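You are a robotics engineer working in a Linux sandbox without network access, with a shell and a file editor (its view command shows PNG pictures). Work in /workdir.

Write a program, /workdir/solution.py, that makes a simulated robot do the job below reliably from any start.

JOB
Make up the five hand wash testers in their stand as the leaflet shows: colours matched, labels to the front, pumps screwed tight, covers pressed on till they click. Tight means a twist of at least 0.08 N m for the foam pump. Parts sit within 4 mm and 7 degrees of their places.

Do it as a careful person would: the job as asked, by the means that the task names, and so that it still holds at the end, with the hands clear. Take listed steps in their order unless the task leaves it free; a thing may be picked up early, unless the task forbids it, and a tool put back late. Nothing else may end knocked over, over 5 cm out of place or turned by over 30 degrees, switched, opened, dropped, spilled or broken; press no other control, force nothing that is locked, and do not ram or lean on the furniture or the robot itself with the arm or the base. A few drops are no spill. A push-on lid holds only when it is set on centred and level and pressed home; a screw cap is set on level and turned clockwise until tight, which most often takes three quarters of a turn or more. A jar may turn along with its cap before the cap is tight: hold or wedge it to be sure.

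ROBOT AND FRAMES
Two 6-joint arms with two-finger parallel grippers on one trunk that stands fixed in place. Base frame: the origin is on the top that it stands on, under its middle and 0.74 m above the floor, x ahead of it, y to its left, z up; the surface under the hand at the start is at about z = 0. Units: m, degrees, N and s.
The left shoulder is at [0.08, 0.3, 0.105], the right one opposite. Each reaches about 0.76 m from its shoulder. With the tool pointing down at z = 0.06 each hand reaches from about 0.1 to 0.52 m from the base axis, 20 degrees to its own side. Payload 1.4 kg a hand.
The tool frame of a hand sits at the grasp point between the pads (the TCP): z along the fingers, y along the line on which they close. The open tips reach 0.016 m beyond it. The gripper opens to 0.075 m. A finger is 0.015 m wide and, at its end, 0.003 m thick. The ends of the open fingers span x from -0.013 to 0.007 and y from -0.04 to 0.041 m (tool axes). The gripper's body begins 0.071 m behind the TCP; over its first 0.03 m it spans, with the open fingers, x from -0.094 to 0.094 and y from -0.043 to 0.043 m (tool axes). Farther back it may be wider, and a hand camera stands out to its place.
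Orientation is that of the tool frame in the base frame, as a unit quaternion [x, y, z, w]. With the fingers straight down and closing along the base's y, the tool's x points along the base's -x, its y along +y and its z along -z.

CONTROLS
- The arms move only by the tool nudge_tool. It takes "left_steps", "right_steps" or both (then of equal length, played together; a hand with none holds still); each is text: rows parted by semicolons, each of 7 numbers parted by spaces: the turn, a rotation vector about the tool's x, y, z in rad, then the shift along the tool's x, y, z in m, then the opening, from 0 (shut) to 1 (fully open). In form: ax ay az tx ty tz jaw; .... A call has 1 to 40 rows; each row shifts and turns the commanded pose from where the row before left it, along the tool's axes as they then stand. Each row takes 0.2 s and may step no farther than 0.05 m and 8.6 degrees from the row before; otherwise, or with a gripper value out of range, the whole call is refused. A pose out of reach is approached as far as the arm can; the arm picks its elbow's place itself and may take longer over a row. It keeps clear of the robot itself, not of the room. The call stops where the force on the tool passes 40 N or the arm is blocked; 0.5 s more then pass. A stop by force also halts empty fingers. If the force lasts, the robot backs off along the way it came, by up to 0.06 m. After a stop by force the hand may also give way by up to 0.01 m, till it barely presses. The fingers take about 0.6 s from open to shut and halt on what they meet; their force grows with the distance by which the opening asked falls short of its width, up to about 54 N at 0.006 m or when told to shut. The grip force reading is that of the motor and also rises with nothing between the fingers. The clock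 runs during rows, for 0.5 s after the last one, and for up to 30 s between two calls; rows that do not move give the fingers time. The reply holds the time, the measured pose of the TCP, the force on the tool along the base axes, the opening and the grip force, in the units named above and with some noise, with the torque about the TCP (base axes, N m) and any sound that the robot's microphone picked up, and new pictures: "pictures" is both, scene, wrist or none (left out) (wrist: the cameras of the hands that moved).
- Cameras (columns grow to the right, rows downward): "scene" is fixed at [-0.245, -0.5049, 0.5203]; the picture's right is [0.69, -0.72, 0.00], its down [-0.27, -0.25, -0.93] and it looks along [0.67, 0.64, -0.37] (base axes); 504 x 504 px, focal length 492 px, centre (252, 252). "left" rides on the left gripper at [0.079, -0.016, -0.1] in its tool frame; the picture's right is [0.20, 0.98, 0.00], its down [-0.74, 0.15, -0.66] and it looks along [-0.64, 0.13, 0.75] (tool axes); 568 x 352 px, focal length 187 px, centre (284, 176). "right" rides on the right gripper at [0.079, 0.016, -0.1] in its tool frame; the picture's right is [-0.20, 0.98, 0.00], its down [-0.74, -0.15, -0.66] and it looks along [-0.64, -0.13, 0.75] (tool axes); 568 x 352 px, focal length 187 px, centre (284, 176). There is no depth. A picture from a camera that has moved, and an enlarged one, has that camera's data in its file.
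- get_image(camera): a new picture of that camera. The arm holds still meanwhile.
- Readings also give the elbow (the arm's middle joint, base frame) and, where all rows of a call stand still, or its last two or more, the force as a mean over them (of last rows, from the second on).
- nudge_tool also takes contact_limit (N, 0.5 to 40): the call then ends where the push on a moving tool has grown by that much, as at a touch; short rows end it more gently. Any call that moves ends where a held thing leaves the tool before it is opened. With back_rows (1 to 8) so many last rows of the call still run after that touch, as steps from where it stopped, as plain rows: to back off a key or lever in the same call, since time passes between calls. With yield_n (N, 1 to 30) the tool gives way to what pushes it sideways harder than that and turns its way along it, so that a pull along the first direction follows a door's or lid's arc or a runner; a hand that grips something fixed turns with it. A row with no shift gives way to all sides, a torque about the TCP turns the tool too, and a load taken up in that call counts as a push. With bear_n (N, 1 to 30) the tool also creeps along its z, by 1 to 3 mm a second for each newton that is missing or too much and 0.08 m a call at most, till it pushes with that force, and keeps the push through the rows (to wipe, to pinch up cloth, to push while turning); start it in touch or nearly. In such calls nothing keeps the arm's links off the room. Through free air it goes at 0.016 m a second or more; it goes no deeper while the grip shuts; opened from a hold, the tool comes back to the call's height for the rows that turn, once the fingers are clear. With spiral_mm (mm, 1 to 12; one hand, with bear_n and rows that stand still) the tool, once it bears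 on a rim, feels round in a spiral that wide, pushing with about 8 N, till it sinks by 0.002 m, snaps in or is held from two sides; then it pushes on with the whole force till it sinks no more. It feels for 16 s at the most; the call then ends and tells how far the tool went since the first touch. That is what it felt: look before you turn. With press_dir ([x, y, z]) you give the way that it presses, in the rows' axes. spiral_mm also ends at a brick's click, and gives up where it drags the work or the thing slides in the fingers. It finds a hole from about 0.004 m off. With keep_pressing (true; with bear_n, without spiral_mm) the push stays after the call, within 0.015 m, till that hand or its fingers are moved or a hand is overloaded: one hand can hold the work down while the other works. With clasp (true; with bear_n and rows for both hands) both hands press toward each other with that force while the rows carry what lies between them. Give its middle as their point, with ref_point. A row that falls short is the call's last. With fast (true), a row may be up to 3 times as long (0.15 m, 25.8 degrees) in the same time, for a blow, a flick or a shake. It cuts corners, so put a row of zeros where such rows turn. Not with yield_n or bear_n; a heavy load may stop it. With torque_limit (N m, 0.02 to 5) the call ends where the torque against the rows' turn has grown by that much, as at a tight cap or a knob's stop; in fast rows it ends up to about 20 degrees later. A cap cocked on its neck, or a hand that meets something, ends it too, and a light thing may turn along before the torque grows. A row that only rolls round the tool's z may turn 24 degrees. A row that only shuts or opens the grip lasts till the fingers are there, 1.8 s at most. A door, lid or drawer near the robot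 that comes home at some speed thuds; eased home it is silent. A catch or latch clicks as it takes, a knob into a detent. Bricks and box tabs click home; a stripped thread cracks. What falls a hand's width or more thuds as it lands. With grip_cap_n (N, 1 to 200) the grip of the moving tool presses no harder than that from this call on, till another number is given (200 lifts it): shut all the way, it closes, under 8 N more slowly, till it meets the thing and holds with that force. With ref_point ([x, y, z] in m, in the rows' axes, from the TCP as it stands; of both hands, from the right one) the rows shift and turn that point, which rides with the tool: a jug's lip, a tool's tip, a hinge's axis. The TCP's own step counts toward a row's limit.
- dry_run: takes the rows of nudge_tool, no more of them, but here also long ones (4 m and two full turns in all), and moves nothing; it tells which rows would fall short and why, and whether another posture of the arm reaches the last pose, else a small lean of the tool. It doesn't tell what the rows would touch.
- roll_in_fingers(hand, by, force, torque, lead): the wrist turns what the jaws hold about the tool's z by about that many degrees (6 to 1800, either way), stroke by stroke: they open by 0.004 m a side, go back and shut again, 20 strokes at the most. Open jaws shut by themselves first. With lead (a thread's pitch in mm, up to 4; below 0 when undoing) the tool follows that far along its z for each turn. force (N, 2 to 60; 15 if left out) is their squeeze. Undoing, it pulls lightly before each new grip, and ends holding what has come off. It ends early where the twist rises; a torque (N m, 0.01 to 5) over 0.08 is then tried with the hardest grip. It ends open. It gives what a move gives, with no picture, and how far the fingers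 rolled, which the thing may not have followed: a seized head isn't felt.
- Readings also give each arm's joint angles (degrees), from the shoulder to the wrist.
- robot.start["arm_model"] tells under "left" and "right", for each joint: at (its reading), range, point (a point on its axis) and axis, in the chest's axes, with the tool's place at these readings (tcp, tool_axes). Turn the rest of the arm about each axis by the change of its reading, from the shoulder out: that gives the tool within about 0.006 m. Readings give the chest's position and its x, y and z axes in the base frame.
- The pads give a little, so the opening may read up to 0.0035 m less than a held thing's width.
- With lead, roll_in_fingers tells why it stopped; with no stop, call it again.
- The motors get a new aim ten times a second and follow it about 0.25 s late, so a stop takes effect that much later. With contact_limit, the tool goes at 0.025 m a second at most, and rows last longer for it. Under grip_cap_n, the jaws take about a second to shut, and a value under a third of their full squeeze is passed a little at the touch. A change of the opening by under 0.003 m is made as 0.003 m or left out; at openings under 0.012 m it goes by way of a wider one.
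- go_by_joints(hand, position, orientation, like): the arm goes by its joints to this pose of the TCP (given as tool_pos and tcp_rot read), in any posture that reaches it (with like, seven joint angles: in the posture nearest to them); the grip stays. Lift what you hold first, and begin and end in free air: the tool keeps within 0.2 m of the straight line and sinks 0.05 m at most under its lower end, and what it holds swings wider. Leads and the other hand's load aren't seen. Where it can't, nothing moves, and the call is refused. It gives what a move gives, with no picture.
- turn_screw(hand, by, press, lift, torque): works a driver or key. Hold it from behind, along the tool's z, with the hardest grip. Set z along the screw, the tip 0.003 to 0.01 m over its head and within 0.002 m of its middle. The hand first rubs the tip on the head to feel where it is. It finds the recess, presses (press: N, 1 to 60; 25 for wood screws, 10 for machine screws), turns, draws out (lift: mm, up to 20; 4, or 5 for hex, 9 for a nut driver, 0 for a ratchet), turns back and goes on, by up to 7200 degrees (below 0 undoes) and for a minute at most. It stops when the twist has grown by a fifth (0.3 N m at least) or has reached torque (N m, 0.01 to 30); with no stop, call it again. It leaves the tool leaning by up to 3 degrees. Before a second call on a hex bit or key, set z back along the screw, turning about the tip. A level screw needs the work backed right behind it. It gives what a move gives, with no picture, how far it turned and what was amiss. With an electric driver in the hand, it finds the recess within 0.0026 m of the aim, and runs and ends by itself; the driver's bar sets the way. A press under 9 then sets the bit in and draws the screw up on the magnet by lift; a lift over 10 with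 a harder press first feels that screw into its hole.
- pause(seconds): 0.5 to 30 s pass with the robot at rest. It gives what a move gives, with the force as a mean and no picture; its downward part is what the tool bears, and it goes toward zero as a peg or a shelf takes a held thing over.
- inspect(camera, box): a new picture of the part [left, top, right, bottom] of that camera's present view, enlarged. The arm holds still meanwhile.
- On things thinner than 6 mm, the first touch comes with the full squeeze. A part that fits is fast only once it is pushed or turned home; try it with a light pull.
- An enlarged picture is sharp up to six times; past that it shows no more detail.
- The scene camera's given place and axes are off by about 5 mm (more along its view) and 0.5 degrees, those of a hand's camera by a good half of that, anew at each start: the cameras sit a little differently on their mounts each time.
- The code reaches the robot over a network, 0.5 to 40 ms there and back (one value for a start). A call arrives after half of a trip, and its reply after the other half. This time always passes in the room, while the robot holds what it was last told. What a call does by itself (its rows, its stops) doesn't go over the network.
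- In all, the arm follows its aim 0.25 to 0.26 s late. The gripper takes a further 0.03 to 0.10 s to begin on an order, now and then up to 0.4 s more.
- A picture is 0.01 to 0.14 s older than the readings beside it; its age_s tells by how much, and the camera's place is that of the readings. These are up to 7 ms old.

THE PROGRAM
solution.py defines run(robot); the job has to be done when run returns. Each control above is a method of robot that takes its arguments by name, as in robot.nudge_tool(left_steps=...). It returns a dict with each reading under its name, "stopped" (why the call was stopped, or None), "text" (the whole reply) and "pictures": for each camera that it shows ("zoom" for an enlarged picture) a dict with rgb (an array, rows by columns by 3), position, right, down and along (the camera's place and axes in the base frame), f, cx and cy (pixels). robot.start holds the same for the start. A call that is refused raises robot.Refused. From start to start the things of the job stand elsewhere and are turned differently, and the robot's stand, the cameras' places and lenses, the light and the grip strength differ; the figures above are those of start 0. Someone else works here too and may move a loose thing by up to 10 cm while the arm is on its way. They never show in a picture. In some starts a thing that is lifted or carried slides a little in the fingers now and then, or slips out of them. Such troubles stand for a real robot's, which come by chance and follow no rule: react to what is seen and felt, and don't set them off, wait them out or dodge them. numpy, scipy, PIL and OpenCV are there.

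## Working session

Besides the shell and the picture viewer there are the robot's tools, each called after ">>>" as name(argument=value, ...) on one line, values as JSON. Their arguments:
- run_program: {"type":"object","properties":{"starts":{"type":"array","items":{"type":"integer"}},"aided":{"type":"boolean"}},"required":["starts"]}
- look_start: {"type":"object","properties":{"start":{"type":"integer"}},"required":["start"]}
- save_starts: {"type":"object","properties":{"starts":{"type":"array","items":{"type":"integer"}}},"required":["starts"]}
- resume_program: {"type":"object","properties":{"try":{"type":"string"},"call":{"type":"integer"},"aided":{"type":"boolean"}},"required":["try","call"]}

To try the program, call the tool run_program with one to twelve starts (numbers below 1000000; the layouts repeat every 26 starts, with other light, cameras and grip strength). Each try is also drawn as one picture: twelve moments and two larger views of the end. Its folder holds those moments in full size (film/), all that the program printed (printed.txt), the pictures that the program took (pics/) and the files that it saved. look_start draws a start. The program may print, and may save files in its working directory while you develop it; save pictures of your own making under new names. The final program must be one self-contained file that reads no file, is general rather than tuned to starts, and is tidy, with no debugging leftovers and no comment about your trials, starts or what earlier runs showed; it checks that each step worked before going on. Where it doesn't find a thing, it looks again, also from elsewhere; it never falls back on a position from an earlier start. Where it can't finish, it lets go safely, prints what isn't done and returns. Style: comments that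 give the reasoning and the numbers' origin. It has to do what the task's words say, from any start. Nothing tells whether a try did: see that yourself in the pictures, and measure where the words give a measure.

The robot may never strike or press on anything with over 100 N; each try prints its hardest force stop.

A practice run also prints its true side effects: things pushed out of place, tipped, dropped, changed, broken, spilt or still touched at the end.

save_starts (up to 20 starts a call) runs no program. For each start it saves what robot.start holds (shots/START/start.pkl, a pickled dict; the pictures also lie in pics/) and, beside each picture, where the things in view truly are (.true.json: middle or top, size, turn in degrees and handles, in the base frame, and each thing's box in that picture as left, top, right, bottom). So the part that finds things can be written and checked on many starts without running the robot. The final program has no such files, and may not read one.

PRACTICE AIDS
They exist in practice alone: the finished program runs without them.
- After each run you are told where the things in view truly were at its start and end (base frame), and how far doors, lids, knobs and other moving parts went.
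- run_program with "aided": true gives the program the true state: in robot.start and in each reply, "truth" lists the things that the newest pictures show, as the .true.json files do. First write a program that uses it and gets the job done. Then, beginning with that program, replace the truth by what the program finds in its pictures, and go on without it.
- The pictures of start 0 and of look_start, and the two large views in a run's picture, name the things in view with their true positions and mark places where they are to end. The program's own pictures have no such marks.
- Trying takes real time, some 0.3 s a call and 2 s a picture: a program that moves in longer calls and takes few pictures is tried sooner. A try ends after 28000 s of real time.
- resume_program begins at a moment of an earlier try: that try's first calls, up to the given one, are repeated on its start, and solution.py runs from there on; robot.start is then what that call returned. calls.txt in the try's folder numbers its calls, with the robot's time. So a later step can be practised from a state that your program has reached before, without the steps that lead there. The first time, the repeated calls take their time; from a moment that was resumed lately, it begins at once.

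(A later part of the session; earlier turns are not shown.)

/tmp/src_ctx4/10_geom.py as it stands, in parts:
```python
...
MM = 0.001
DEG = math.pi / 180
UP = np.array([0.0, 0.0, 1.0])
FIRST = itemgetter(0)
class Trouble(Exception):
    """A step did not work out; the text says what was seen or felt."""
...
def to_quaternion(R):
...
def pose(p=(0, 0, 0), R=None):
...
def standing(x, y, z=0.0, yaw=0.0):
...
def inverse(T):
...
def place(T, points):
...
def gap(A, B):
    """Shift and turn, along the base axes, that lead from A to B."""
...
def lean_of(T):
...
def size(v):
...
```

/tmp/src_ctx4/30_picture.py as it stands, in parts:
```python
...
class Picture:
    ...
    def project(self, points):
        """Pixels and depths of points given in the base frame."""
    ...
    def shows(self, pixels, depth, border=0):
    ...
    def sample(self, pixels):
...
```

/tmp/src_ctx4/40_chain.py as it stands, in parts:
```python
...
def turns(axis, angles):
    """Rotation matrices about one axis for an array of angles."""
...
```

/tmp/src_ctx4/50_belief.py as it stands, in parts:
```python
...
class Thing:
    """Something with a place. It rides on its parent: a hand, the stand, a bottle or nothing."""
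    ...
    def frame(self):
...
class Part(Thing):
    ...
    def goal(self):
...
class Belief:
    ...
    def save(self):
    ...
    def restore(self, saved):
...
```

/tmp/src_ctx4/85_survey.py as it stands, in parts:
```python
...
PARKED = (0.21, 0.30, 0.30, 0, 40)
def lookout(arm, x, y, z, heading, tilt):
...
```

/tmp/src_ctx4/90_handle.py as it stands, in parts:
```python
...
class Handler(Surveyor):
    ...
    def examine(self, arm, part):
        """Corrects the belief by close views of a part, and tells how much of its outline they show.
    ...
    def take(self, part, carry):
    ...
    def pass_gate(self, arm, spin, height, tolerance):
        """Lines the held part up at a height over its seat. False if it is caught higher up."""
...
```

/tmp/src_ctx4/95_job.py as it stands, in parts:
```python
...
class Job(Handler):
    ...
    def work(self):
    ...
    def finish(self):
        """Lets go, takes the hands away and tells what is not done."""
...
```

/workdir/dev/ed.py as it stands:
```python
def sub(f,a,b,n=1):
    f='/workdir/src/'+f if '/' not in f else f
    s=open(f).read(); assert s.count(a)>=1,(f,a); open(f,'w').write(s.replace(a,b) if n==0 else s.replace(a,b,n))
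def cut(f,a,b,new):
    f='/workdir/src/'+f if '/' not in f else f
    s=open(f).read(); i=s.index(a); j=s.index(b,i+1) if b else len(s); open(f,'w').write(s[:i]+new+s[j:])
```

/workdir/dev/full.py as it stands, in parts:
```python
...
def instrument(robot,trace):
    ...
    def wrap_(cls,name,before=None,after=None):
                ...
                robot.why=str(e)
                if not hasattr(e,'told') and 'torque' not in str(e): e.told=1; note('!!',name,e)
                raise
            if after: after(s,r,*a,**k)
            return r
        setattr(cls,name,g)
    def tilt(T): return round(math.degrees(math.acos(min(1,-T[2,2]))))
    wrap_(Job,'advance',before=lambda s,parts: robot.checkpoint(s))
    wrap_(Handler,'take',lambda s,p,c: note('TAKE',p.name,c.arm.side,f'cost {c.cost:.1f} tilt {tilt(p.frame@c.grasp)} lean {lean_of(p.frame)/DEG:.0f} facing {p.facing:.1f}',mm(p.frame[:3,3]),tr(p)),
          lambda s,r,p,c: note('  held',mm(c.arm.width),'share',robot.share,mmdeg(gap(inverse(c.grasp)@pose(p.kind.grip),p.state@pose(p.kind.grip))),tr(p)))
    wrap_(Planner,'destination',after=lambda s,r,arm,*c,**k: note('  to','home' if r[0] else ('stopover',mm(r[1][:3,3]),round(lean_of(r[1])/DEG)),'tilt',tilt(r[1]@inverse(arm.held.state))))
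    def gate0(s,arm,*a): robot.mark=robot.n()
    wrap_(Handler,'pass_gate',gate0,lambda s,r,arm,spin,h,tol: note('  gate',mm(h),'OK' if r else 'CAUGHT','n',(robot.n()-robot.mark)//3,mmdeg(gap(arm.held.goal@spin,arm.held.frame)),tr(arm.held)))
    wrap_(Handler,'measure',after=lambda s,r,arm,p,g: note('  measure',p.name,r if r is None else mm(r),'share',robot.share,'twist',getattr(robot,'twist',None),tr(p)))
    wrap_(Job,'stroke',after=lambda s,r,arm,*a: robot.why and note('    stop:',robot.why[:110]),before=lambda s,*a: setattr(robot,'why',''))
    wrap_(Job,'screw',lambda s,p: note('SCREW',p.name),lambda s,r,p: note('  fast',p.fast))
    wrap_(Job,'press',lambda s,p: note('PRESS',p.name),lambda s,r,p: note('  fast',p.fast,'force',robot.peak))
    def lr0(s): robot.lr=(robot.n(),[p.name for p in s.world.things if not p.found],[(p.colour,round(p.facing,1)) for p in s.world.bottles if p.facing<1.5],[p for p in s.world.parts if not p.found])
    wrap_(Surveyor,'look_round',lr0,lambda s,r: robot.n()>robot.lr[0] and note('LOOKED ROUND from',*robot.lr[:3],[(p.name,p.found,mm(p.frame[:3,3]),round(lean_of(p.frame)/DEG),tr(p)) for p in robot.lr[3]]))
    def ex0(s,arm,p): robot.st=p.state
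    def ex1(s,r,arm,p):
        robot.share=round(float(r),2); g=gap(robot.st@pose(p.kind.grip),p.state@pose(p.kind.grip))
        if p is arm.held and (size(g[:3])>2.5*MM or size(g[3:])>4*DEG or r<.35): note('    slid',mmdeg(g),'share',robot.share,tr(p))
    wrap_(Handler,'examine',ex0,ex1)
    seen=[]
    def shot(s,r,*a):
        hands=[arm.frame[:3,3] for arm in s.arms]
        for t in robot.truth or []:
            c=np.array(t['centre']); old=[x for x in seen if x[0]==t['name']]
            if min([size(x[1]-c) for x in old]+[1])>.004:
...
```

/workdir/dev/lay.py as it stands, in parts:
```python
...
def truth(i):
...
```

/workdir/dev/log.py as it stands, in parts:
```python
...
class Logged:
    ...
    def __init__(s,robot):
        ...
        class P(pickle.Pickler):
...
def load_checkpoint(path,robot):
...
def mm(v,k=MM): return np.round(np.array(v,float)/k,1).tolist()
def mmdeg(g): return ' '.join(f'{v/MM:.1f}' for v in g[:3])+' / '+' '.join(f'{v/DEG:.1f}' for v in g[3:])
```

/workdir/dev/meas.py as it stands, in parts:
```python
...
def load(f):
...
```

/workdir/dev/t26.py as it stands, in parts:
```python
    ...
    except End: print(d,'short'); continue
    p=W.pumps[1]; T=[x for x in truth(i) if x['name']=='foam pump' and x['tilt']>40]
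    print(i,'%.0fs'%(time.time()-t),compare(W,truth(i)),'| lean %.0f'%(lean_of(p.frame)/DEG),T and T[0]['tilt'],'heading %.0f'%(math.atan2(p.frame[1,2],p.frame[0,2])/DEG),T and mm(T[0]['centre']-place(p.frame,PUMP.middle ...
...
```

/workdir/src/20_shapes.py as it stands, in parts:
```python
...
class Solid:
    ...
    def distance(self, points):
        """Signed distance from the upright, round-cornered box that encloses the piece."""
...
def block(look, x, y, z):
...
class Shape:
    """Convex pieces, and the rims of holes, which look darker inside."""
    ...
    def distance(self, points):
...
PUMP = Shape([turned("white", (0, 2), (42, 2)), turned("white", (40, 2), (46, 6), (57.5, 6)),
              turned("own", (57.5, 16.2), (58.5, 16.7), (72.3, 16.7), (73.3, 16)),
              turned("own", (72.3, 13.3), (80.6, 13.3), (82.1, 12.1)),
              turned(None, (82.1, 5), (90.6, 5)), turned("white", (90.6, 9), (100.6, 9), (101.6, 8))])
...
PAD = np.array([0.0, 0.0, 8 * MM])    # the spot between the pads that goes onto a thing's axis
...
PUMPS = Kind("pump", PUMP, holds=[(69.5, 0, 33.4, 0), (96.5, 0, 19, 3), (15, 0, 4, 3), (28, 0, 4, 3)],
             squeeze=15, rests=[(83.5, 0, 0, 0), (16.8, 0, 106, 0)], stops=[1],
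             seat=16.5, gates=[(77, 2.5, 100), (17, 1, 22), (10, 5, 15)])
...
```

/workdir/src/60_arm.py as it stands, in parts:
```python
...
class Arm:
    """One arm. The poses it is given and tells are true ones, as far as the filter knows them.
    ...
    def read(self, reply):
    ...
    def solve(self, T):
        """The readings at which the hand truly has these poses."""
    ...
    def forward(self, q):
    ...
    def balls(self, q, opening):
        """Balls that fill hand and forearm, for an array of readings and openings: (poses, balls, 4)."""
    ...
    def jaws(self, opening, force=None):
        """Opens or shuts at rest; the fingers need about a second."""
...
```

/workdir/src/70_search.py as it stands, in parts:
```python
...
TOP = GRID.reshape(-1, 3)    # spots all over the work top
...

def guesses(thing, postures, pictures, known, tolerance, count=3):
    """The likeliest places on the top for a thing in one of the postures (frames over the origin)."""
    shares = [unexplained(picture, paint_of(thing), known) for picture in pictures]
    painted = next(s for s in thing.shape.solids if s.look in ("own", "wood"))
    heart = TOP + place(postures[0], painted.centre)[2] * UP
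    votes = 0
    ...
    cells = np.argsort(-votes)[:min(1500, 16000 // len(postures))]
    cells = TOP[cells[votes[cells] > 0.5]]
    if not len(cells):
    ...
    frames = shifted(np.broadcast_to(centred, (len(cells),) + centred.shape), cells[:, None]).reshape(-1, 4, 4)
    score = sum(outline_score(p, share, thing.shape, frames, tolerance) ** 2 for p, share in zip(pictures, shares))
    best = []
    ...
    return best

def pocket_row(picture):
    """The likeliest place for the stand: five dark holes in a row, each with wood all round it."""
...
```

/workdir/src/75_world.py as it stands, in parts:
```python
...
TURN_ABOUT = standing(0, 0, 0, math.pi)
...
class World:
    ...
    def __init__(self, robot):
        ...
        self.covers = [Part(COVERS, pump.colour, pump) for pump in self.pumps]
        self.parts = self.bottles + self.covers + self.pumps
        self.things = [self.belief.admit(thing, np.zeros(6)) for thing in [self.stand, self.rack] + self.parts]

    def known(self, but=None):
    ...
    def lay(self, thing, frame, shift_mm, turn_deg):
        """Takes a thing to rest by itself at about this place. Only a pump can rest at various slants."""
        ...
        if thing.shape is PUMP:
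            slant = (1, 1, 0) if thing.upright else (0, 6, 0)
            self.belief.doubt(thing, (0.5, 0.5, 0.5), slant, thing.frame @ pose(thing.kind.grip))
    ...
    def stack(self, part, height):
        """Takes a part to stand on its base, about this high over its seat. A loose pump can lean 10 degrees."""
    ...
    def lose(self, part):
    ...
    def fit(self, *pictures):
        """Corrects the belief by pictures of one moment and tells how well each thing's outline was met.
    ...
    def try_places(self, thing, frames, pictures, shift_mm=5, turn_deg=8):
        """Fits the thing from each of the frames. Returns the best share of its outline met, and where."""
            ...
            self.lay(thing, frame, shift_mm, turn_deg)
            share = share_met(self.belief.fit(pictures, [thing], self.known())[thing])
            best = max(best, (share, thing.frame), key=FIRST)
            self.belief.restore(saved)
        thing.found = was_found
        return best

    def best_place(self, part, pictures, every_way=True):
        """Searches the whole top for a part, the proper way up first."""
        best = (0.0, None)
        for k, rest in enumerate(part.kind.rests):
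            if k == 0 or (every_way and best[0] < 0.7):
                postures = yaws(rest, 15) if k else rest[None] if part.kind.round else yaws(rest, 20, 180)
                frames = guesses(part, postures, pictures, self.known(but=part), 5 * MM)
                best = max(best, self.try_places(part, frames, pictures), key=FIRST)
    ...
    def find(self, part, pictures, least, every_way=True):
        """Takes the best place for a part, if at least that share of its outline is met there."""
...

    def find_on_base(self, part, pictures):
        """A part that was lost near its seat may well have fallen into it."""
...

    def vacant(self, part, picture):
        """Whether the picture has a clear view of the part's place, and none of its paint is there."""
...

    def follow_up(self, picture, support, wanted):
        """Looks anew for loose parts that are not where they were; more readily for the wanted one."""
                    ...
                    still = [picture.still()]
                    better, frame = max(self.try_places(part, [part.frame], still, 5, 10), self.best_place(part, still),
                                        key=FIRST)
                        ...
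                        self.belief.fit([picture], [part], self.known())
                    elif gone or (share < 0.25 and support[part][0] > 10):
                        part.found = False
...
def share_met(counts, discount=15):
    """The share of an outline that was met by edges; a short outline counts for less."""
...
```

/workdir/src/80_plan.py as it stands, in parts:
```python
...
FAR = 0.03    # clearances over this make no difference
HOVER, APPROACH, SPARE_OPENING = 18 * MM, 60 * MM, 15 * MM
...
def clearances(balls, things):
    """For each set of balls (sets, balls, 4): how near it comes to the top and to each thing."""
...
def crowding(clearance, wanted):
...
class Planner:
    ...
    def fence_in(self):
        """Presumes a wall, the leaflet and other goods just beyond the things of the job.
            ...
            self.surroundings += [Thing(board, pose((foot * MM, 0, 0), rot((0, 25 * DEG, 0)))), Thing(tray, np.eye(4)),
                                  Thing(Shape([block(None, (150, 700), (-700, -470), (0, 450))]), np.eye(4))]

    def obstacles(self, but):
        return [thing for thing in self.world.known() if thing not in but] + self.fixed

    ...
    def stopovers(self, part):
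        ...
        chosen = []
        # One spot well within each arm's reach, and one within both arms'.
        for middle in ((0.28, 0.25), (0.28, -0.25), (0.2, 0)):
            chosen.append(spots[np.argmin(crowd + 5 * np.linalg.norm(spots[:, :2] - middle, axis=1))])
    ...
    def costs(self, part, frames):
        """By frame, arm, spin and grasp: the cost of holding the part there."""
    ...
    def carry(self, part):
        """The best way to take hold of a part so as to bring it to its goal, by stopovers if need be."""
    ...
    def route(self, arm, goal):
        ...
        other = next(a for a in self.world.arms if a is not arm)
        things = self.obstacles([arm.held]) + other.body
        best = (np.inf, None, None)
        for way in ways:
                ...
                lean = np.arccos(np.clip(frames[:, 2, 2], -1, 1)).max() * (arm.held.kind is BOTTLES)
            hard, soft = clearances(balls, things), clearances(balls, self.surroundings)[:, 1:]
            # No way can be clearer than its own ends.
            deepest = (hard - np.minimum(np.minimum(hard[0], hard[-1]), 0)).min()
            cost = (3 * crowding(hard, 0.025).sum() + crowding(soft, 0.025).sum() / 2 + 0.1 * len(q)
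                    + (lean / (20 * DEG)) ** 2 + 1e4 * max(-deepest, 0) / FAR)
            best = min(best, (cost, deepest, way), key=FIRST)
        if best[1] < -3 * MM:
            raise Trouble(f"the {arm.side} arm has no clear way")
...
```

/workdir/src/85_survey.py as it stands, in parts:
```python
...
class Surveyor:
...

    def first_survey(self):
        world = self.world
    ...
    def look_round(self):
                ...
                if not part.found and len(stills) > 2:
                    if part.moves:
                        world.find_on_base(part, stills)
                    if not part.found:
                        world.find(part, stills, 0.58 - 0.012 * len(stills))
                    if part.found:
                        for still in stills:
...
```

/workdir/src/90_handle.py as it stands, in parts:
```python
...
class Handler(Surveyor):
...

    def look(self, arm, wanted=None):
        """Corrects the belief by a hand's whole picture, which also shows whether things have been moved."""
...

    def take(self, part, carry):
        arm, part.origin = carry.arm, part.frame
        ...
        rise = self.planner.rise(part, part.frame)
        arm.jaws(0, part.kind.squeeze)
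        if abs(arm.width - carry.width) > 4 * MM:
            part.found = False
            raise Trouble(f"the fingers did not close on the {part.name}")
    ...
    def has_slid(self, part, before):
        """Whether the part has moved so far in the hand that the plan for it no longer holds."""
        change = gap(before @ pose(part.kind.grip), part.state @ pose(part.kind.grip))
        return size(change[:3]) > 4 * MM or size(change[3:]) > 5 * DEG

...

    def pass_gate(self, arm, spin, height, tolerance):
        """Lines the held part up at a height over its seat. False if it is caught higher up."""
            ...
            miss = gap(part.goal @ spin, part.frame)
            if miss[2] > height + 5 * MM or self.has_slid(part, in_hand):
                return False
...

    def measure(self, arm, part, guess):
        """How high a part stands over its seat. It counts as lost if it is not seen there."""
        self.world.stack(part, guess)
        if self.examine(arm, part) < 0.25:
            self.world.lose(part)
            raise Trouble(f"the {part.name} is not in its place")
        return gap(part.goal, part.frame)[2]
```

View /workdir/dev/m.png

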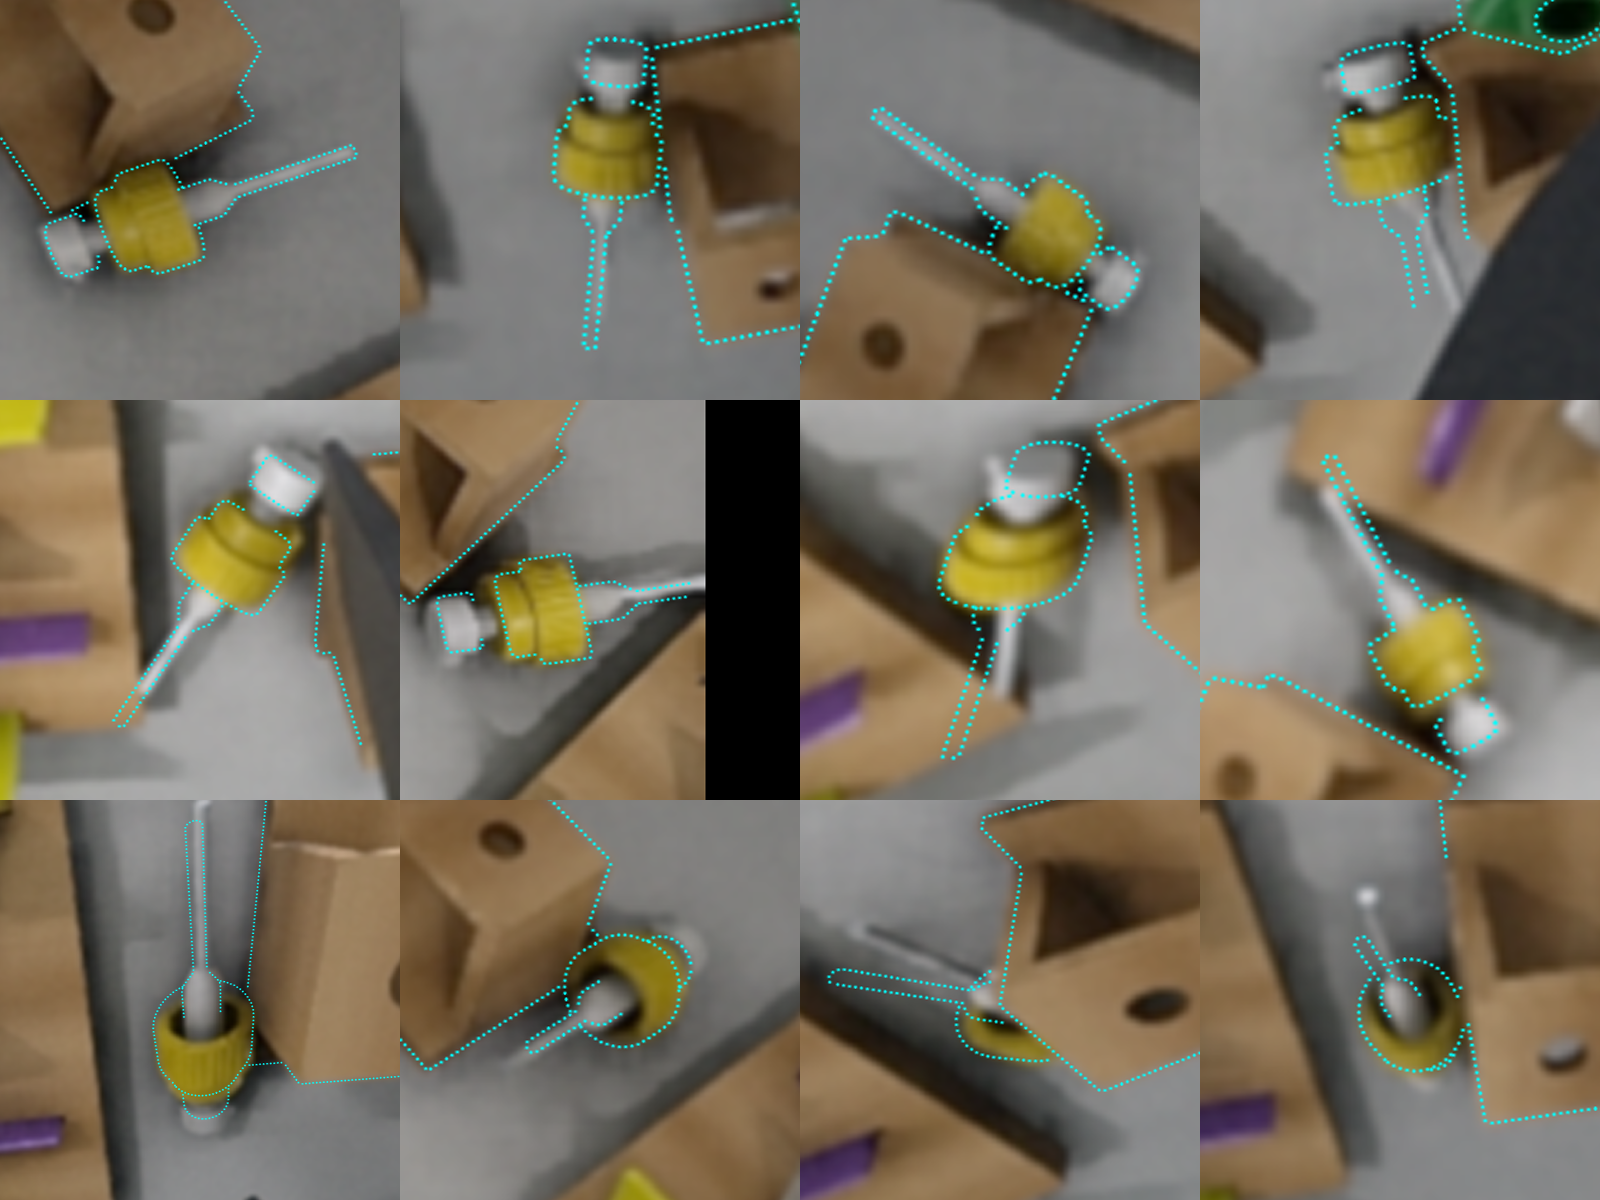

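```bash
cd /workdir && python3 - <<'E'
import sys; sys.path.insert(0,'dev')
from ed import *
sub('70_search.py','def pocket_row(','''def along_tube(frame, pictures):
    """A lying pump's frame, turned about its collar until its tube runs along a thin line in the pictures.

    Its head may be propped up by the nozzle or by something under it, so all flatter slants are tried.
    """
    rest, collar = PUMPS.rests[1], place(frame, PUMPS.grip)
    swings, slants = (grid.ravel() * DEG for grid in np.meshgrid(np.arange(-24, 25, 2), np.arange(0, -17, -2)))
    axes = turns(UP, math.atan2(frame[1, 2], frame[0, 2]) + swings) @ turns((0, 1, 0), slants) @ rest[:3, :3]
    collar[2] = place(rest, PUMPS.grip)[2]
    tube = collar + axes[:, None, :, 2] * (np.arange(3, 40, 4) * MM - PUMPS.grip[2])[:, None]
    score = 0.05 * (slants - np.abs(swings))
    for picture in pictures:
        pixels, depth = picture.project(tube)
        run = pixels[:, :1] - pixels[:, -1:]
        aside = run[..., ::-1] * (1, -1) / (np.linalg.norm(run, axis=2, keepdims=True) + 1e-6)
        aside = aside * np.maximum(4.5 * MM * picture.f / np.maximum(depth, 0.03), 2.5)[..., None]
        left, middle, right = (np.log(picture.sample(pixels + k * aside).mean(2) + 6) for k in (-1, 0, 1))
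        lighter = np.clip(middle - np.maximum(left, right), 0, 0.2)
        score = score + (lighter * picture.shows(pixels, depth)).mean(1)
    return pose(collar, axes[score.argmax()]) @ pose(-PUMPS.grip)


def pocket_row(''')
sub('75_world.py','(0, 6, 0)','(0, 2.5, 0)')
sub('75_world.py','''            share = share_met(self.belief.fit(pictures, [thing], self.known())[thing])
''','''            share = share_met(self.belief.fit(pictures, [thing], self.known())[thing])
            if thing.shape is PUMP and not thing.upright:
                self.lay(thing, along_tube(thing.frame, pictures), 2, 2)
                share = share_met(self.belief.fit(pictures, [thing], self.known())[thing])
''')
sub('/workdir/dev/t26.py',"p=W.pumps[1];","p=max(W.pumps,key=lambda p:lean_of(p.frame));")
E
(python3 dev/t26.py runs/026_start{5,6,8,9,11,13,14} > /tmp/a.txt 2>&1 & python3 dev/t26.py runs/026_start{19,20,24} runs/025_start{1,2,4,15} > /tmp/b.txt 2>&1; wait; cat /tmp/a.txt /tmp/b.txt)
```

```text
5 28s gauge -1,-2,0.2 median 0.7 bad [] missing [] | lean 107 106 heading 172 [0.3, -0.3, -0.3]
6 42s gauge 2,-1,0.3 median 1.0 bad [] missing [] | lean 103 106 heading 170 [4.0, 0.7, 1.5]
8 50s gauge 3,0,-0.1 median 0.7 bad [] missing [] | lean 91 92 heading 150 [3.1, 1.0, 0.2]
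9 90s gauge -0,0,-0.1 median 1.2 bad [] missing [] | lean 102 106 heading -137 [-1.0, 0.4, 1.7]
11 41s gauge 1,-1,0.2 median 1.0 bad [] missing [] | lean 107 106 heading 164 [2.6, 2.5, -0.2]
13 32s gauge -0,-2,0.1 median 1.0 bad [] missing [] | lean 103 106 heading 23 [-1.0, 0.0, 0.8]
14 29s gauge 1,-1,-0.0 median 0.6 bad [] missing [] | lean 108 106 heading 5 [0.1, 0.3, 0.3]
19 29s gauge -2,-2,-0.1 median 0.8 bad [] missing [] | lean 101 100 heading -178 [-2.1, -1.0, -0.0]
20 39s gauge -2,-1,-0.1 median 0.8 bad [] missing [] | lean 108 106 heading 171 [-2.4, 0.5, -0.3]
24 32s gauge -1,-4,0.2 median 1.1 bad [] missing [] | lean 107 106 heading 168 [0.1, -0.9, -0.1]
1 43s gauge 1,-2,0.1 median 0.9 bad [] missing [] | lean 105 106 heading -150 [1.6, 0.2, 1.0]
2 31s gauge -1,-1,-0.0 median 0.8 bad [] missing [] | lean 105 106 heading 156 [0.0, -0.7, 0.5]
4 36s gauge -1,-0,0.0 median 0.9 bad [] missing [] | lean 109 106 heading -12 [-1.6, 1.4, -0.6]
15 40s gauge -0,1,0.0 median 1.1 bad [] missing [] | lean 94 93 heading 135 [-0.2, 0.8, 0.6]
```

```bash
cd /workdir && mkdir -p beliefs && for d in /tmp/b[0-9]*; do cp $d/ck0.pkl beliefs/$(basename $d).pkl; done && cat > dev/plan2.py <<'E'
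# offline: the whole job on an ideal robot, from survey beliefs (beliefs/bN.pkl) or true layouts
exec(open('/workdir/dev/rp.py').read()); exec(open('/workdir/dev/log.py').read())
from lay import truth
class R:
    class Refused(Exception): pass
def build(i):
    if os.path.exists(f'/workdir/beliefs/b{i}.pkl'):
        S=load_checkpoint(f'/workdir/beliefs/b{i}.pkl',R); S.planner.__init__(S.world); S.planner.fence_in(); return S
    R.start=pickle.load(open(f'/workdir/shots/{i}/start.pkl','rb')); S=Job(R); W=S.world; T=truth(i)
    def of(n): return [t for t in T if t['name']==n]
    s=of('tester stand')[0]; W.lay(W.stand,standing(*s['centre'][:2],0,s['yaw']*DEG),1,1)
    for p,t in zip(W.bottles,of('tester bottle')): W.lay(p,standing(*t['centre'][:2],0,t['yaw']*DEG),1,1)
    for p,t in zip(W.covers,of('pump cover')): W.lay(p,standing(*t['centre'][:2]),1,1)
    up=[t for t in of('foam pump') if t['tilt']<20]
    for p,t in zip(W.pumps,up): W.lay(p,standing(*t['centre'][:2],.014),1,1)
    if len(up)>=2:
        sp=np.array([t['centre'] for t in up])*(1,1,0); al=np.linalg.svd(sp-sp.mean(0))[2][0]; al*=np.sign(al[1]); top=sp[np.argmax(sp[:,1])]
        W.lay(W.rack,standing(*(top-al*.1),math.atan2(al[1],al[0])),1,1)
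    S.planner.fence_in()
    for a in S.arms: send(a,[lookout(a,*PARKED)])
    return S
def send(s,aims,**k):
    q=s.aim=np.array(aims[-1]); T=s.chain.forward(q); r=dict(s.reply,stopped='torque' if 'torque_limit' in k else None); s.sag=np.zeros(6); s.sounds+='snap'*(s.held is None)
    r.update({f'{s.side}_joint angles':np.insert(np.degrees(q),2,0),f'{s.side}_tool_pos':T[:3,3],f'{s.side}_tcp_rot':to_quaternion(T[:3,:3]),f'{s.side}_width':s.opening or (OUT.width if s.held or OUT.taking else 0)}); s.read(r)
Arm.send=send; Arm.learn_aim=lambda s:None
Job.look=Job.look_round=lambda *a,**k:None; Job.examine=lambda *a,**k:1.0
def measure(s,arm,p,g): s.world.stack(p,0); return 0
Job.measure=measure
class OUT: width=0; taking=False
def tilt(T): return round(math.degrees(math.acos(min(1,-T[2,2]))))
def hook(cls,name,pre=None,post=None):
    f=getattr(cls,name)
    def g(s,*a,**k):
        if pre: pre(s,*a,**k)
        r=f(s,*a,**k)
        if post: post(s,r,*a,**k)
        return r
    setattr(cls,name,g)
def t0(s,p,c):
    OUT.width=c.width; OUT.taking=True; T=p.frame@c.grasp; OUT.t=time.time()
    B=c.arm.balls(c.arm.solve(T)[None],c.width+SPARE_OPENING); hard=clearances(B,s.planner.obstacles([p])).min(); soft=clearances(B,s.planner.surroundings)[0,1:]
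    out.append(f"{p.kind.name[0]}{c.arm.side[0]}{c.cost:.1f}"+(f"[w{c.width/MM:.0f} z{place(c.grasp,PAD)[2]/MM:.0f} t{tilt(T)} roll{T[2,1]:.2f} hard{hard/MM:.0f} soft{np.round(soft/MM).astype(int)}]" if c.cost>2.5 else ''))
hook(Handler,'take',t0,lambda *a: setattr(OUT,'taking',False))
hook(Planner,'destination',post=lambda s,r,arm,*c,**k: out.append(f"->{mm(place(r[1],arm.held.kind.grip)[:2])}") if not r[0] else tilt(r[1]@inverse(arm.held.state))>35 and out.append(f"home t{tilt(r[1]@inverse(arm.held.state))}"))
hook(Planner,'sweep',post=lambda s,r,p: out.append(f"s{len(r[1])}"))
for i in map(int,sys.argv[1:]):
    out=[]; print_=print; S=build(i); t=time.time()
    def print(*a): out.append('<<'+str(a[0])+'>>')
    if os.environ.get('ONLY'):
        for p in S.world.bottles+[p for p in S.world.pumps if p.upright]: S.world.stack(p,0); p.fast=True
        S.world.covers=[]
    S.work(); S.finish(); print=print_
    print(i,'%.0fs'%(time.time()-t),*out,flush=True)
E
(ONLY=1 python3 dev/plan2.py 1 2 4 5 6 8 9 > /tmp/a.txt 2>&1 & ONLY=1 python3 dev/plan2.py 11 13 14 15 19 20 24 > /tmp/b.txt 2>&1; wait; cat /tmp/a.txt /tmp/b.txt | cut -c1-420 | sed 's/<<Not done.*//')
```

```text
Traceback (most recent call last):
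  File "/workdir/dev/plan2.py", line 47, in <module>
    out=[]; print_=print; S=build(i); t=time.time()
                            ~~~~~^^^
  File "/workdir/dev/plan2.py", line 8, in build
    S=load_checkpoint(f'/workdir/beliefs/b{i}.pkl',R); S.planner.__init__(S.world); S.planner.fence_in(); return S
  File "<string>", line 31, in load_checkpoint
  File "<string>", line 30, in persistent_load
KeyError: 'p'
Traceback (most recent call last):
  File "/workdir/dev/plan2.py", line 47, in <module>
    out=[]; print_=print; S=build(i); t=time.time()
                            ~~~~~^^^
  File "/workdir/dev/plan2.py", line 8, in build
    S=load_checkpoint(f'/workdir/beliefs/b{i}.pkl',R); S.planner.__init__(S.world); S.planner.fence_in(); return S
  File "<string>", line 31, in load_checkpoint
  File "<string>", line 30, in persistent_load
KeyError: 'p'
```

```bash
cd /workdir && sed -i 's/R.calls=\[\]; R.base=0; Logged.checkpoint(R,S); os.chdir(.\/workdir.)/R.calls=[]; R.base=0; del p; Logged.checkpoint(R,S); os.chdir("\/workdir"); os.replace(f"\/tmp\/b{i}\/ck0.pkl",f"beliefs\/b{i}.pkl")/' dev/t26.py && tail -2 dev/t26.py | cut -c1-250; (python3 dev/t26.py runs/026_start{5,6,8,9,11,13,14} > /tmp/a.txt 2>&1 & python3 dev/t26.py runs/026_start{19,20,24} runs/025_start{1,2,4,15} > /tmp/b.txt 2>&1; wait)
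(ONLY=1 python3 dev/plan2.py 1 2 4 5 6 8 9 > /tmp/a.txt 2>&1 & ONLY=1 python3 dev/plan2.py 11 13 14 15 19 20 24 > /tmp/b.txt 2>&1; wait; cat /tmp/a.txt /tmp/b.txt | cut -c1-420 | sed 's/<<Not done.*//')
```

```text
    print(i,'%.0fs'%(time.time()-t),compare(W,truth(i)),'| lean %.0f'%(lean_of(p.frame)/DEG),T and T[0]['tilt'],'heading %.0f'%(math.atan2(p.frame[1,2],p.frame[0,2])/DEG),T and mm(T[0]['centre']-place(p.frame,PUMP.middle)),flush=True)
    os.makedirs(f'/tmp/b{i}',exist_ok=True); os.chdir(f'/tmp/b{i}'); R.calls=[]; R.base=0; del p; Logged.checkpoint(R,S); os.chdir("/workdir"); os.replace(f"/tmp/b{i}/ck0.pkl",f"beliefs/b{i}.pkl")
Traceback (most recent call last):
  File "/workdir/dev/plan2.py", line 52, in <module>
    S.work(); S.finish(); print=print_
    ~~~~~~^^
  File "/workdir/src/95_job.py", line 137, in work
    self.work_through(parts)
    ~~~~~~~~~~~~~~~~~^^^^^^^
  File "/workdir/src/95_job.py", line 128, in work_through
    self.advance(waiting)
    ~~~~~~~~~~~~^^^^^^^^^
  File "/workdir/src/95_job.py", line 98, in advance
    self.deliver(carries[part].arm)
    ~~~~~~~~~~~~^^^^^^^^^^^^^^^^^^^
  File "/workdir/src/90_handle.py", line 76, in deliver
    if all(self.pass_gate(arm, spin, *gate) for gate in part.kind.gates):
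       ~~~^^^^^^^^^^^^^^^^^^^^^^^^^^^^^^^^^^^^^^^^^^^^^^^^^^^^^^^^^^^^^^
  File "/workdir/src/90_handle.py", line 76, in <genexpr>
    if all(self.pass_gate(arm, spin, *gate) for gate in part.kind.gates):
           ~~~~~~~~~~~~~~^^^^^^^^^^^^^^^^^^
TypeError: Handler.pass_gate() takes 5 positional arguments but 6 were given
Traceback (most recent call last):
  File "/workdir/dev/plan2.py", line 52, in <module>
    S.work(); S.finish(); print=print_
    ~~~~~~^^
  File "/workdir/src/95_job.py", line 137, in work
    self.work_through(parts)
    ~~~~~~~~~~~~~~~~~^^^^^^^
  File "/workdir/src/95_job.py", line 128, in work_through
    self.advance(waiting)
    ~~~~~~~~~~~~^^^^^^^^^
  File "/workdir/src/95_job.py", line 98, in advance
    self.deliver(carries[part].arm)
    ~~~~~~~~~~~~^^^^^^^^^^^^^^^^^^^
  File "/workdir/src/90_handle.py", line 76, in deliver
    if all(self.pass_gate(arm, spin, *gate) for gate in part.kind.gates):
       ~~~^^^^^^^^^^^^^^^^^^^^^^^^^^^^^^^^^^^^^^^^^^^^^^^^^^^^^^^^^^^^^^
  File "/workdir/src/90_handle.py", line 76, in <genexpr>
    if all(self.pass_gate(arm, spin, *gate) for gate in part.kind.gates):
           ~~~~~~~~~~~~~~^^^^^^^^^^^^^^^^^^
TypeError: Handler.pass_gate() takes 5 positional arguments but 6 were given
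```

```bash
cd /workdir && python3 - <<'E'
import sys; sys.path.insert(0,'dev')
from ed import *
h=open('src/90_handle.py').read()
look=h[h.index('    def look('):h.index('    def take(')]
open('src/90_handle.py','w').write(h.replace(look,''))
sub('85_survey.py','    def first_survey(self):',look+'''    def seen_on_base(self, arm, part, height, least):
        """Whether close views show a part on its base, about this high over its seat. If not, it is lost."""
        saved = self.belief.save()
        self.world.stack(part, height)
        if self.examine(arm, part) < least:
            self.belief.restore(saved)
            self.world.lose(part)
        return part.found

    def first_survey(self):''')
sub('85_survey.py','''                    if part.moves:
                        world.find_on_base(part, stills)
                    if not part.found:
                        world.find(part, stills, 0.58 - 0.012 * len(stills))
''','''                    # A part that was lost near its seat may well have fallen into it.
                    if part.moves and size(gap(part.frame, part.goal)[:2]) < 0.05:
                        any(self.seen_on_base(arm, part, part.kind.gates[-1, 0] * share, 0.4) for share in (0.8, 0.2))
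                    if not part.found:
                        world.find(part, stills, 0.58 - 0.012 * len(stills))
''')
cut('75_world.py','    def find_on_base(','    def vacant(','')
cut('90_handle.py','    def measure(',None,'''    def measure(self, arm, part, guess):
        """How high a part stands over its seat."""
        if not self.seen_on_base(arm, part, guess, 0.25):
            raise Trouble(f"the {part.name} is not in its place")
        return gap(part.goal, part.frame)[2]
''')
sub('90_handle.py','''        arm.jaws(0, part.kind.squeeze)
        if abs(arm.width - carry.width) > 4 * MM:''','''        arm.jaws(0, part.kind.squeeze)
        arm.hold_width = carry.width
        if arm.empty or abs(arm.width - carry.width) > 4 * MM:''')
sub('90_handle.py','''        change = gap(before @ pose(part.kind.grip), part.state @ pose(part.kind.grip))
''','''        change = gap(pose(PAD), part.state @ inverse(before) @ pose(PAD))
''')
sub('90_handle.py','def pass_gate(self, arm, spin, height, tolerance):','def pass_gate(self, arm, spin, height, tolerance, caught):')
sub('90_handle.py','if miss[2] > height + 5 * MM or','if miss[2] > caught or')
sub('/workdir/dev/full.py','lambda s,r,arm,spin,h,tol: note','lambda s,r,arm,spin,h,*tol: note')
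sub('/workdir/dev/full.py',"wrap_(Handler,'examine',ex0,ex1)","wrap_(Surveyor,'examine',ex0,ex1)")
sub('/workdir/dev/full.py',"f'cost {c.cost:.1f} tilt","f'cost {c.cost:.1f} w {c.width/MM:.0f} tilt")
sub('/workdir/dev/full.py',"mmdeg(gap(inverse(c.grasp)@pose(p.kind.grip),p.state@pose(p.kind.grip)))","mmdeg(gap(pose(PAD),p.state@c.grasp@pose(PAD)))")
# searching within a region
sub('70_search.py','''def guesses(thing, postures, pictures, known, tolerance, count=3):
    """The likeliest places on the top for a thing in one of the postures (frames over the origin)."""''','''def guesses(thing, postures, pictures, known, spots, count=3):
    """The likeliest places for a thing, over one of the spots and in one of the postures (frames over the origin)."""''')
sub('70_search.py','heart = TOP + place','heart = spots + place')
sub('70_search.py','cells = TOP[cells[votes[cells] > 0.5]]','cells = spots[cells[votes[cells] > 0.5]]')
sub('70_search.py','thing.shape, frames, tolerance) ** 2','thing.shape, frames, 5 * MM) ** 2')
sub('75_world.py','''    def best_place(self, part, pictures, every_way=True):
        """Searches the whole top for a part, the proper way up first."""
        best = (0.0, None)
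''','''    def best_place(self, part, pictures, every_way=True, within=1.0):
        """Searches the top for a part, up to a distance from its last place and the proper way up first."""
        spots = self.spots[np.linalg.norm(self.spots - place(part.frame, part.kind.grip) * (1, 1, 0), axis=1) < within]
        best = (0.0, None)
''')
sub('75_world.py','self.known(but=part), 5 * MM)','self.known(but=part), spots)')
sub('75_world.py','''        self.parts = self.bottles''','''        self.parts, self.spots = self.bottles''')
sub('75_world.py','self.bottles + self.covers + self.pumps\n','self.bottles + self.covers + self.pumps, TOP\n')
cut('75_world.py','                    better, frame = max(self.try_places(part, [part.frame]','                    elif gone or','''                    # Someone may have moved it by 10 cm.
                    better, frame = max(self.try_places(part, [part.frame], still, 5, 10),
                                        self.best_place(part, still, within=0.13), key=FIRST)
                    if better > max(0.45, share + 0.1):
                        self.relocate(part, frame)
                        self.belief.fit([picture], [part], self.known())
''')
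sub('75_world.py','    def follow_up(','''    def relocate(self, part, frame):
        """Takes a part to be elsewhere. Unless that is all but the same place, its front has to be found anew."""
        if not part.kind.round and frame[:3, 0] @ part.frame[:3, 0] < 0:
            frame = frame @ TURN_ABOUT
        change = gap(part.frame, frame)
        part.facing *= size(change[:3]) < 10 * MM and size(change[3:]) < 30 * DEG
        self.lay(part, frame, 3, 5)

    def follow_up(''')
sub('80_plan.py','''                                  Thing(Shape([block(None, (150, 700), (-700, -470), (0, 450))]), np.eye(4))]
''','''                                  Thing(Shape([block(None, (150, 700), (-700, -470), (0, 450))]), np.eye(4))]
            # Some of those goods are painted like the parts.
            world.spots = TOP[tray.solids[1].distance(TOP + UP * 0.03) > 0]
''')
sub('80_plan.py','''        things = self.obstacles([arm.held]) + other.body
''','''        things, own = self.world.known(but=arm.held), self.fixed + other.body
''')
sub('80_plan.py','''            hard, soft = clearances(balls, things), clearances(balls, self.surroundings)[:, 1:]
            # No way can be clearer than its own ends.
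            deepest = (hard - np.minimum(np.minimum(hard[0], hard[-1]), 0)).min()
            cost = (3 * crowding(hard, 0.025).sum() + crowding(soft, 0.025).sum() / 2 + 0.1 * len(q)
                    + (lean / (20 * DEG)) ** 2 + 1e4 * max(-deepest, 0) / FAR)
            best = min(best, (cost, deepest, way), key=FIRST)
''','''            hard, soft = clearances(balls, things + own), clearances(balls, self.surroundings)[:, 1:]
            # No way can be clearer than its own ends. The robot stops by itself short of its own parts.
            deepest = (hard - np.minimum(np.minimum(hard[0], hard[-1]), 0)).min(0)
            cost = (3 * crowding(hard, 0.025).sum() + crowding(soft, 0.025).sum() / 2 + 0.1 * len(q)
                    + (lean / (20 * DEG)) ** 2 + 1e4 * max(-deepest.min(), 0) / FAR)
            best = min(best, (cost, deepest[:-len(own)].min(), way), key=FIRST)
''')
sub('80_plan.py','''        # One spot well within each arm's reach, and one within both arms'.
        for middle in ((0.28, 0.25), (0.28, -0.25), (0.2, 0)):''','''        # One spot well within each arm's reach, and two within both arms'.
        for middle in ((0.32, 0.28), (0.28, -0.25), (0.22, -0.05), (0.34, 0.08)):''')
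E
sed -i 's/^def measure(s,arm,p,g).*/def measure(s,arm,p,g): s.world.stack(p,0); return 0/' dev/plan2.py
(ONLY=1 python3 dev/plan2.py 1 2 4 5 6 8 9 > /tmp/a.txt 2>&1 & ONLY=1 python3 dev/plan2.py 11 13 14 15 19 20 24 > /tmp/b.txt 2>&1; wait; cat /tmp/a.txt /tmp/b.txt | cut -c1-420 | sed 's/<<Not done.*//')
```

```text
1 16s pr13.6[w4 z28 t29 roll0.25 hard10 soft[30  6  4 30]] ->[272.0, -248.0] pr5.0[w33 z70 t36 roll0.00 hard7 soft[30 30 30 30]] home t70 s10 
2 6s <<no hand can bring the yellow pump to its place>> 
4 20s pr18.9[w33 z70 t11 roll-0.00 hard2 soft[30 -8  4 30]] ->[218.0, -194.0] pl8.9[w33 z70 t46 roll0.00 hard7 soft[30 30 30 30]] home t60 s8 
5 5s <<no hand can bring the yellow pump to its place>> 
6 17s pr17.3[w4 z28 t20 roll-0.25 hard13 soft[30 28 -6 30]] ->[206.0, -224.0] pl7.8[w33 z69 t46 roll-0.00 hard7 soft[30 30 30 30]] home t60 s8 
8 6s pr10.3[w19 z96 t53 roll0.26 hard2 soft[30 30 12 30]] home t40 s10 
9 6s pr16.5[w19 z96 t32 roll-0.00 hard2 soft[ 30  30 -22  30]] home t70 s12 
11 17s pr12.7[w4 z28 t16 roll0.25 hard15 soft[30 15  3 30]] ->[224.0, -242.0] pr5.0[w33 z70 t36 roll0.00 hard8 soft[30 30 30 30]] home t70 s10 
13 16s pl14.2[w4 z15 t16 roll-0.25 hard19 soft[30 24 30 30]] ->[182.0, -32.0] pr7.1[w33 z70 t39 roll0.25 hard1 soft[30 30 30 30]] home t70 s9 
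14 17s pr35.3[w4 z28 t17 roll0.25 hard7 soft[30  7  7 30]] ->[212.0, -230.0] pl23.9[w33 z70 t46 roll0.00 hard3 soft[30 30 30 30]] home t60 s12 
15 5s pr10.1[w19 z96 t29 roll-0.26 hard1 soft[30 30 28 30]] home t70 s12 
19 17s pr13.2[w4 z15 t19 roll0.25 hard15 soft[30 10  1 30]] ->[260.0, -236.0] pr5.0[w33 z70 t36 roll0.00 hard8 soft[30 30 30 30]] home t70 s8 
20 15s pr12.2[w4 z15 t8 roll0.00 hard10 soft[30 14 10 30]] ->[278.0, -254.0] pr5.0[w33 z70 t36 roll0.00 hard7 soft[30 30 30 30]] home t70 s9 
24 20s pr13.3[w4 z15 t23 roll0.25 hard14 soft[30 16  7 30]] ->[230.0, -248.0] pr5.7[w33 z70 t36 roll0.00 hard7 soft[30 30 30 30]] home t70 s9 
```

```bash
cd /workdir && cat > dev/t27.py <<'E'
import sys; A=sys.argv[1:]; sys.argv=sys.argv[:1]
exec(open('/workdir/dev/plan2.py').read())
np.set_printoptions(precision=1)
for i in map(int,A):
    S=build(i); W=S.world; P=S.planner; p=max(W.pumps,key=lambda p:lean_of(p.frame)); K=p.kind
    z=np.round([place(g,PAD)[2]/MM for g in K.grasps]); tl=np.round(np.degrees(np.arctan2(K.grasps[:,0,2],-K.grasps[:,2,2])))
    for b in W.bottles: W.stack(b,0)
    for mode in ('first','last'):
        if mode=='last':
            for b in W.pumps:
                if b is not p: W.stack(b,0)
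        G=P.costs(p,p.goal[None])[0].min(1); T=P.costs(p,p.frame[None])[0].min(1)
        print(i,mode,'goal',*[f"{n}{t}:{G[:,(z==h)&(tl==t)].min(1,initial=np.inf)}" for n,h in (('c',69.5//1+1),('h',96)) for t in (50,60,70,80) ],'| take',*[f"{h}:{T[:,np.abs(z-h)<2].min():.1f}" for h in (69,96,15,28)])
E
python3 dev/t27.py 2 5 14 4 6 9 13 1| sed 's/  */ /g'
```

```text
2 first goal c50:[1.6 1.6] c60:[2.4 2.2] c70:[inf 3.5] c80:[inf inf] h50:[1.3 1.2] h60:[63.1 1.8] h70:[inf 2.4] h80:[inf inf] | take 69:9.4 96:inf 15:2.0 28:1.5
2 last goal c50:[1.7 1.7] c60:[68. inf] c70:[inf inf] c80:[inf inf] h50:[1.3 1.2] h60:[63.1 1.8] h70:[inf 2.5] h80:[inf inf] | take 69:9.4 96:inf 15:2.0 28:1.5
5 first goal c50:[inf 1.6] c60:[inf 2.2] c70:[inf 3.5] c80:[inf inf] h50:[inf 1.2] h60:[inf 1.8] h70:[inf 2.4] h80:[inf inf] | take 69:6.9 96:inf 15:1.4 28:1.0
5 last goal c50:[inf 1.7] c60:[inf inf] c70:[inf inf] c80:[inf inf] h50:[inf 1.2] h60:[inf 1.8] h70:[inf 2.5] h80:[inf inf] | take 69:6.9 96:inf 15:1.4 28:1.0
14 first goal c50:[1.5 1.6] c60:[2. 2.2] c70:[3. 3.5] c80:[inf inf] h50:[1.2 1.2] h60:[1.8 1.8] h70:[3. 2.4] h80:[inf inf] | take 69:inf 96:inf 15:0.2 28:0.4
14 last goal c50:[1.5 1.7] c60:[3.7 inf] c70:[39.3 inf] c80:[inf inf] h50:[1.2 1.2] h60:[1.8 1.8] h70:[3. 2.5] h80:[inf inf] | take 69:inf 96:inf 15:0.2 28:0.4
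4 first goal c50:[1.6 1.6] c60:[2.3 2.2] c70:[5.5 3.5] c80:[inf inf] h50:[1.3 1.2] h60:[2.4 1.8] h70:[4.5 2.4] h80:[inf inf] | take 69:5.6 96:inf 15:inf 28:inf
4 last goal c50:[1.7 1.7] c60:[6.3 4.4] c70:[11.8 inf] c80:[inf inf] h50:[1.3 1.2] h60:[2.4 1.8] h70:[4.5 2.5] h80:[inf inf] | take 69:5.6 96:inf 15:inf 28:inf
6 first goal c50:[1.5 1.6] c60:[2. 2.2] c70:[4.2 3.5] c80:[inf inf] h50:[1.2 1.2] h60:[1.8 1.8] h70:[2.7 2.4] h80:[inf inf] | take 69:7.4 96:6.8 15:2.9 28:2.3
6 last goal c50:[1.5 1.7] c60:[3.7 inf] c70:[12.3 inf] c80:[inf inf] h50:[1.2 1.2] h60:[1.8 1.8] h70:[2.7 2.5] h80:[inf inf] | take 69:7.4 96:6.8 15:2.9 28:2.3
9 first goal c50:[1.8 1.7] c60:[inf 2.3] c70:[inf 4.2] c80:[inf inf] h50:[17.5 1.2] h60:[inf 1.8] h70:[inf 2.4] h80:[inf inf] | take 69:10.2 96:8.7 15:inf 28:inf
9 last goal c50:[1.8 1.7] c60:[inf 3.5] c70:[inf 6.7] c80:[inf inf] h50:[17.5 1.2] h60:[inf 1.8] h70:[inf 2.5] h80:[inf inf] | take 69:10.2 96:8.7 15:inf 28:inf
13 first goal c50:[1.6 1.7] c60:[2.2 2.2] c70:[4.3 3.5] c80:[inf inf] h50:[1.2 1.2] h60:[1.8 1.8] h70:[2.4 2.4] h80:[inf inf] | take 69:3.5 96:13.8 15:0.1 28:0.1
13 last goal c50:[1.7 1.7] c60:[3.3 3.4] c70:[4.3 3.9] c80:[inf inf] h50:[1.2 1.2] h60:[1.8 1.8] h70:[2.6 2.4] h80:[inf inf] | take 69:3.5 96:13.8 15:0.1 28:0.1
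1 first goal c50:[1.5 1.6] c60:[2. 2.2] c70:[3.5 3.5] c80:[inf inf] h50:[1.2 1.2] h60:[1.8 1.8] h70:[2.4 2.4] h80:[inf inf] | take 69:10.2 96:inf 15:1.9 28:1.3
1 last goal c50:[1.5 1.7] c60:[3.5 3.3] c70:[4.1 4. ] c80:[inf inf] h50:[1.2 1.2] h60:[1.8 1.8] h70:[2.5 2.4] h80:[inf inf] | take 69:10.2 96:inf 15:1.9 28:1.3
```

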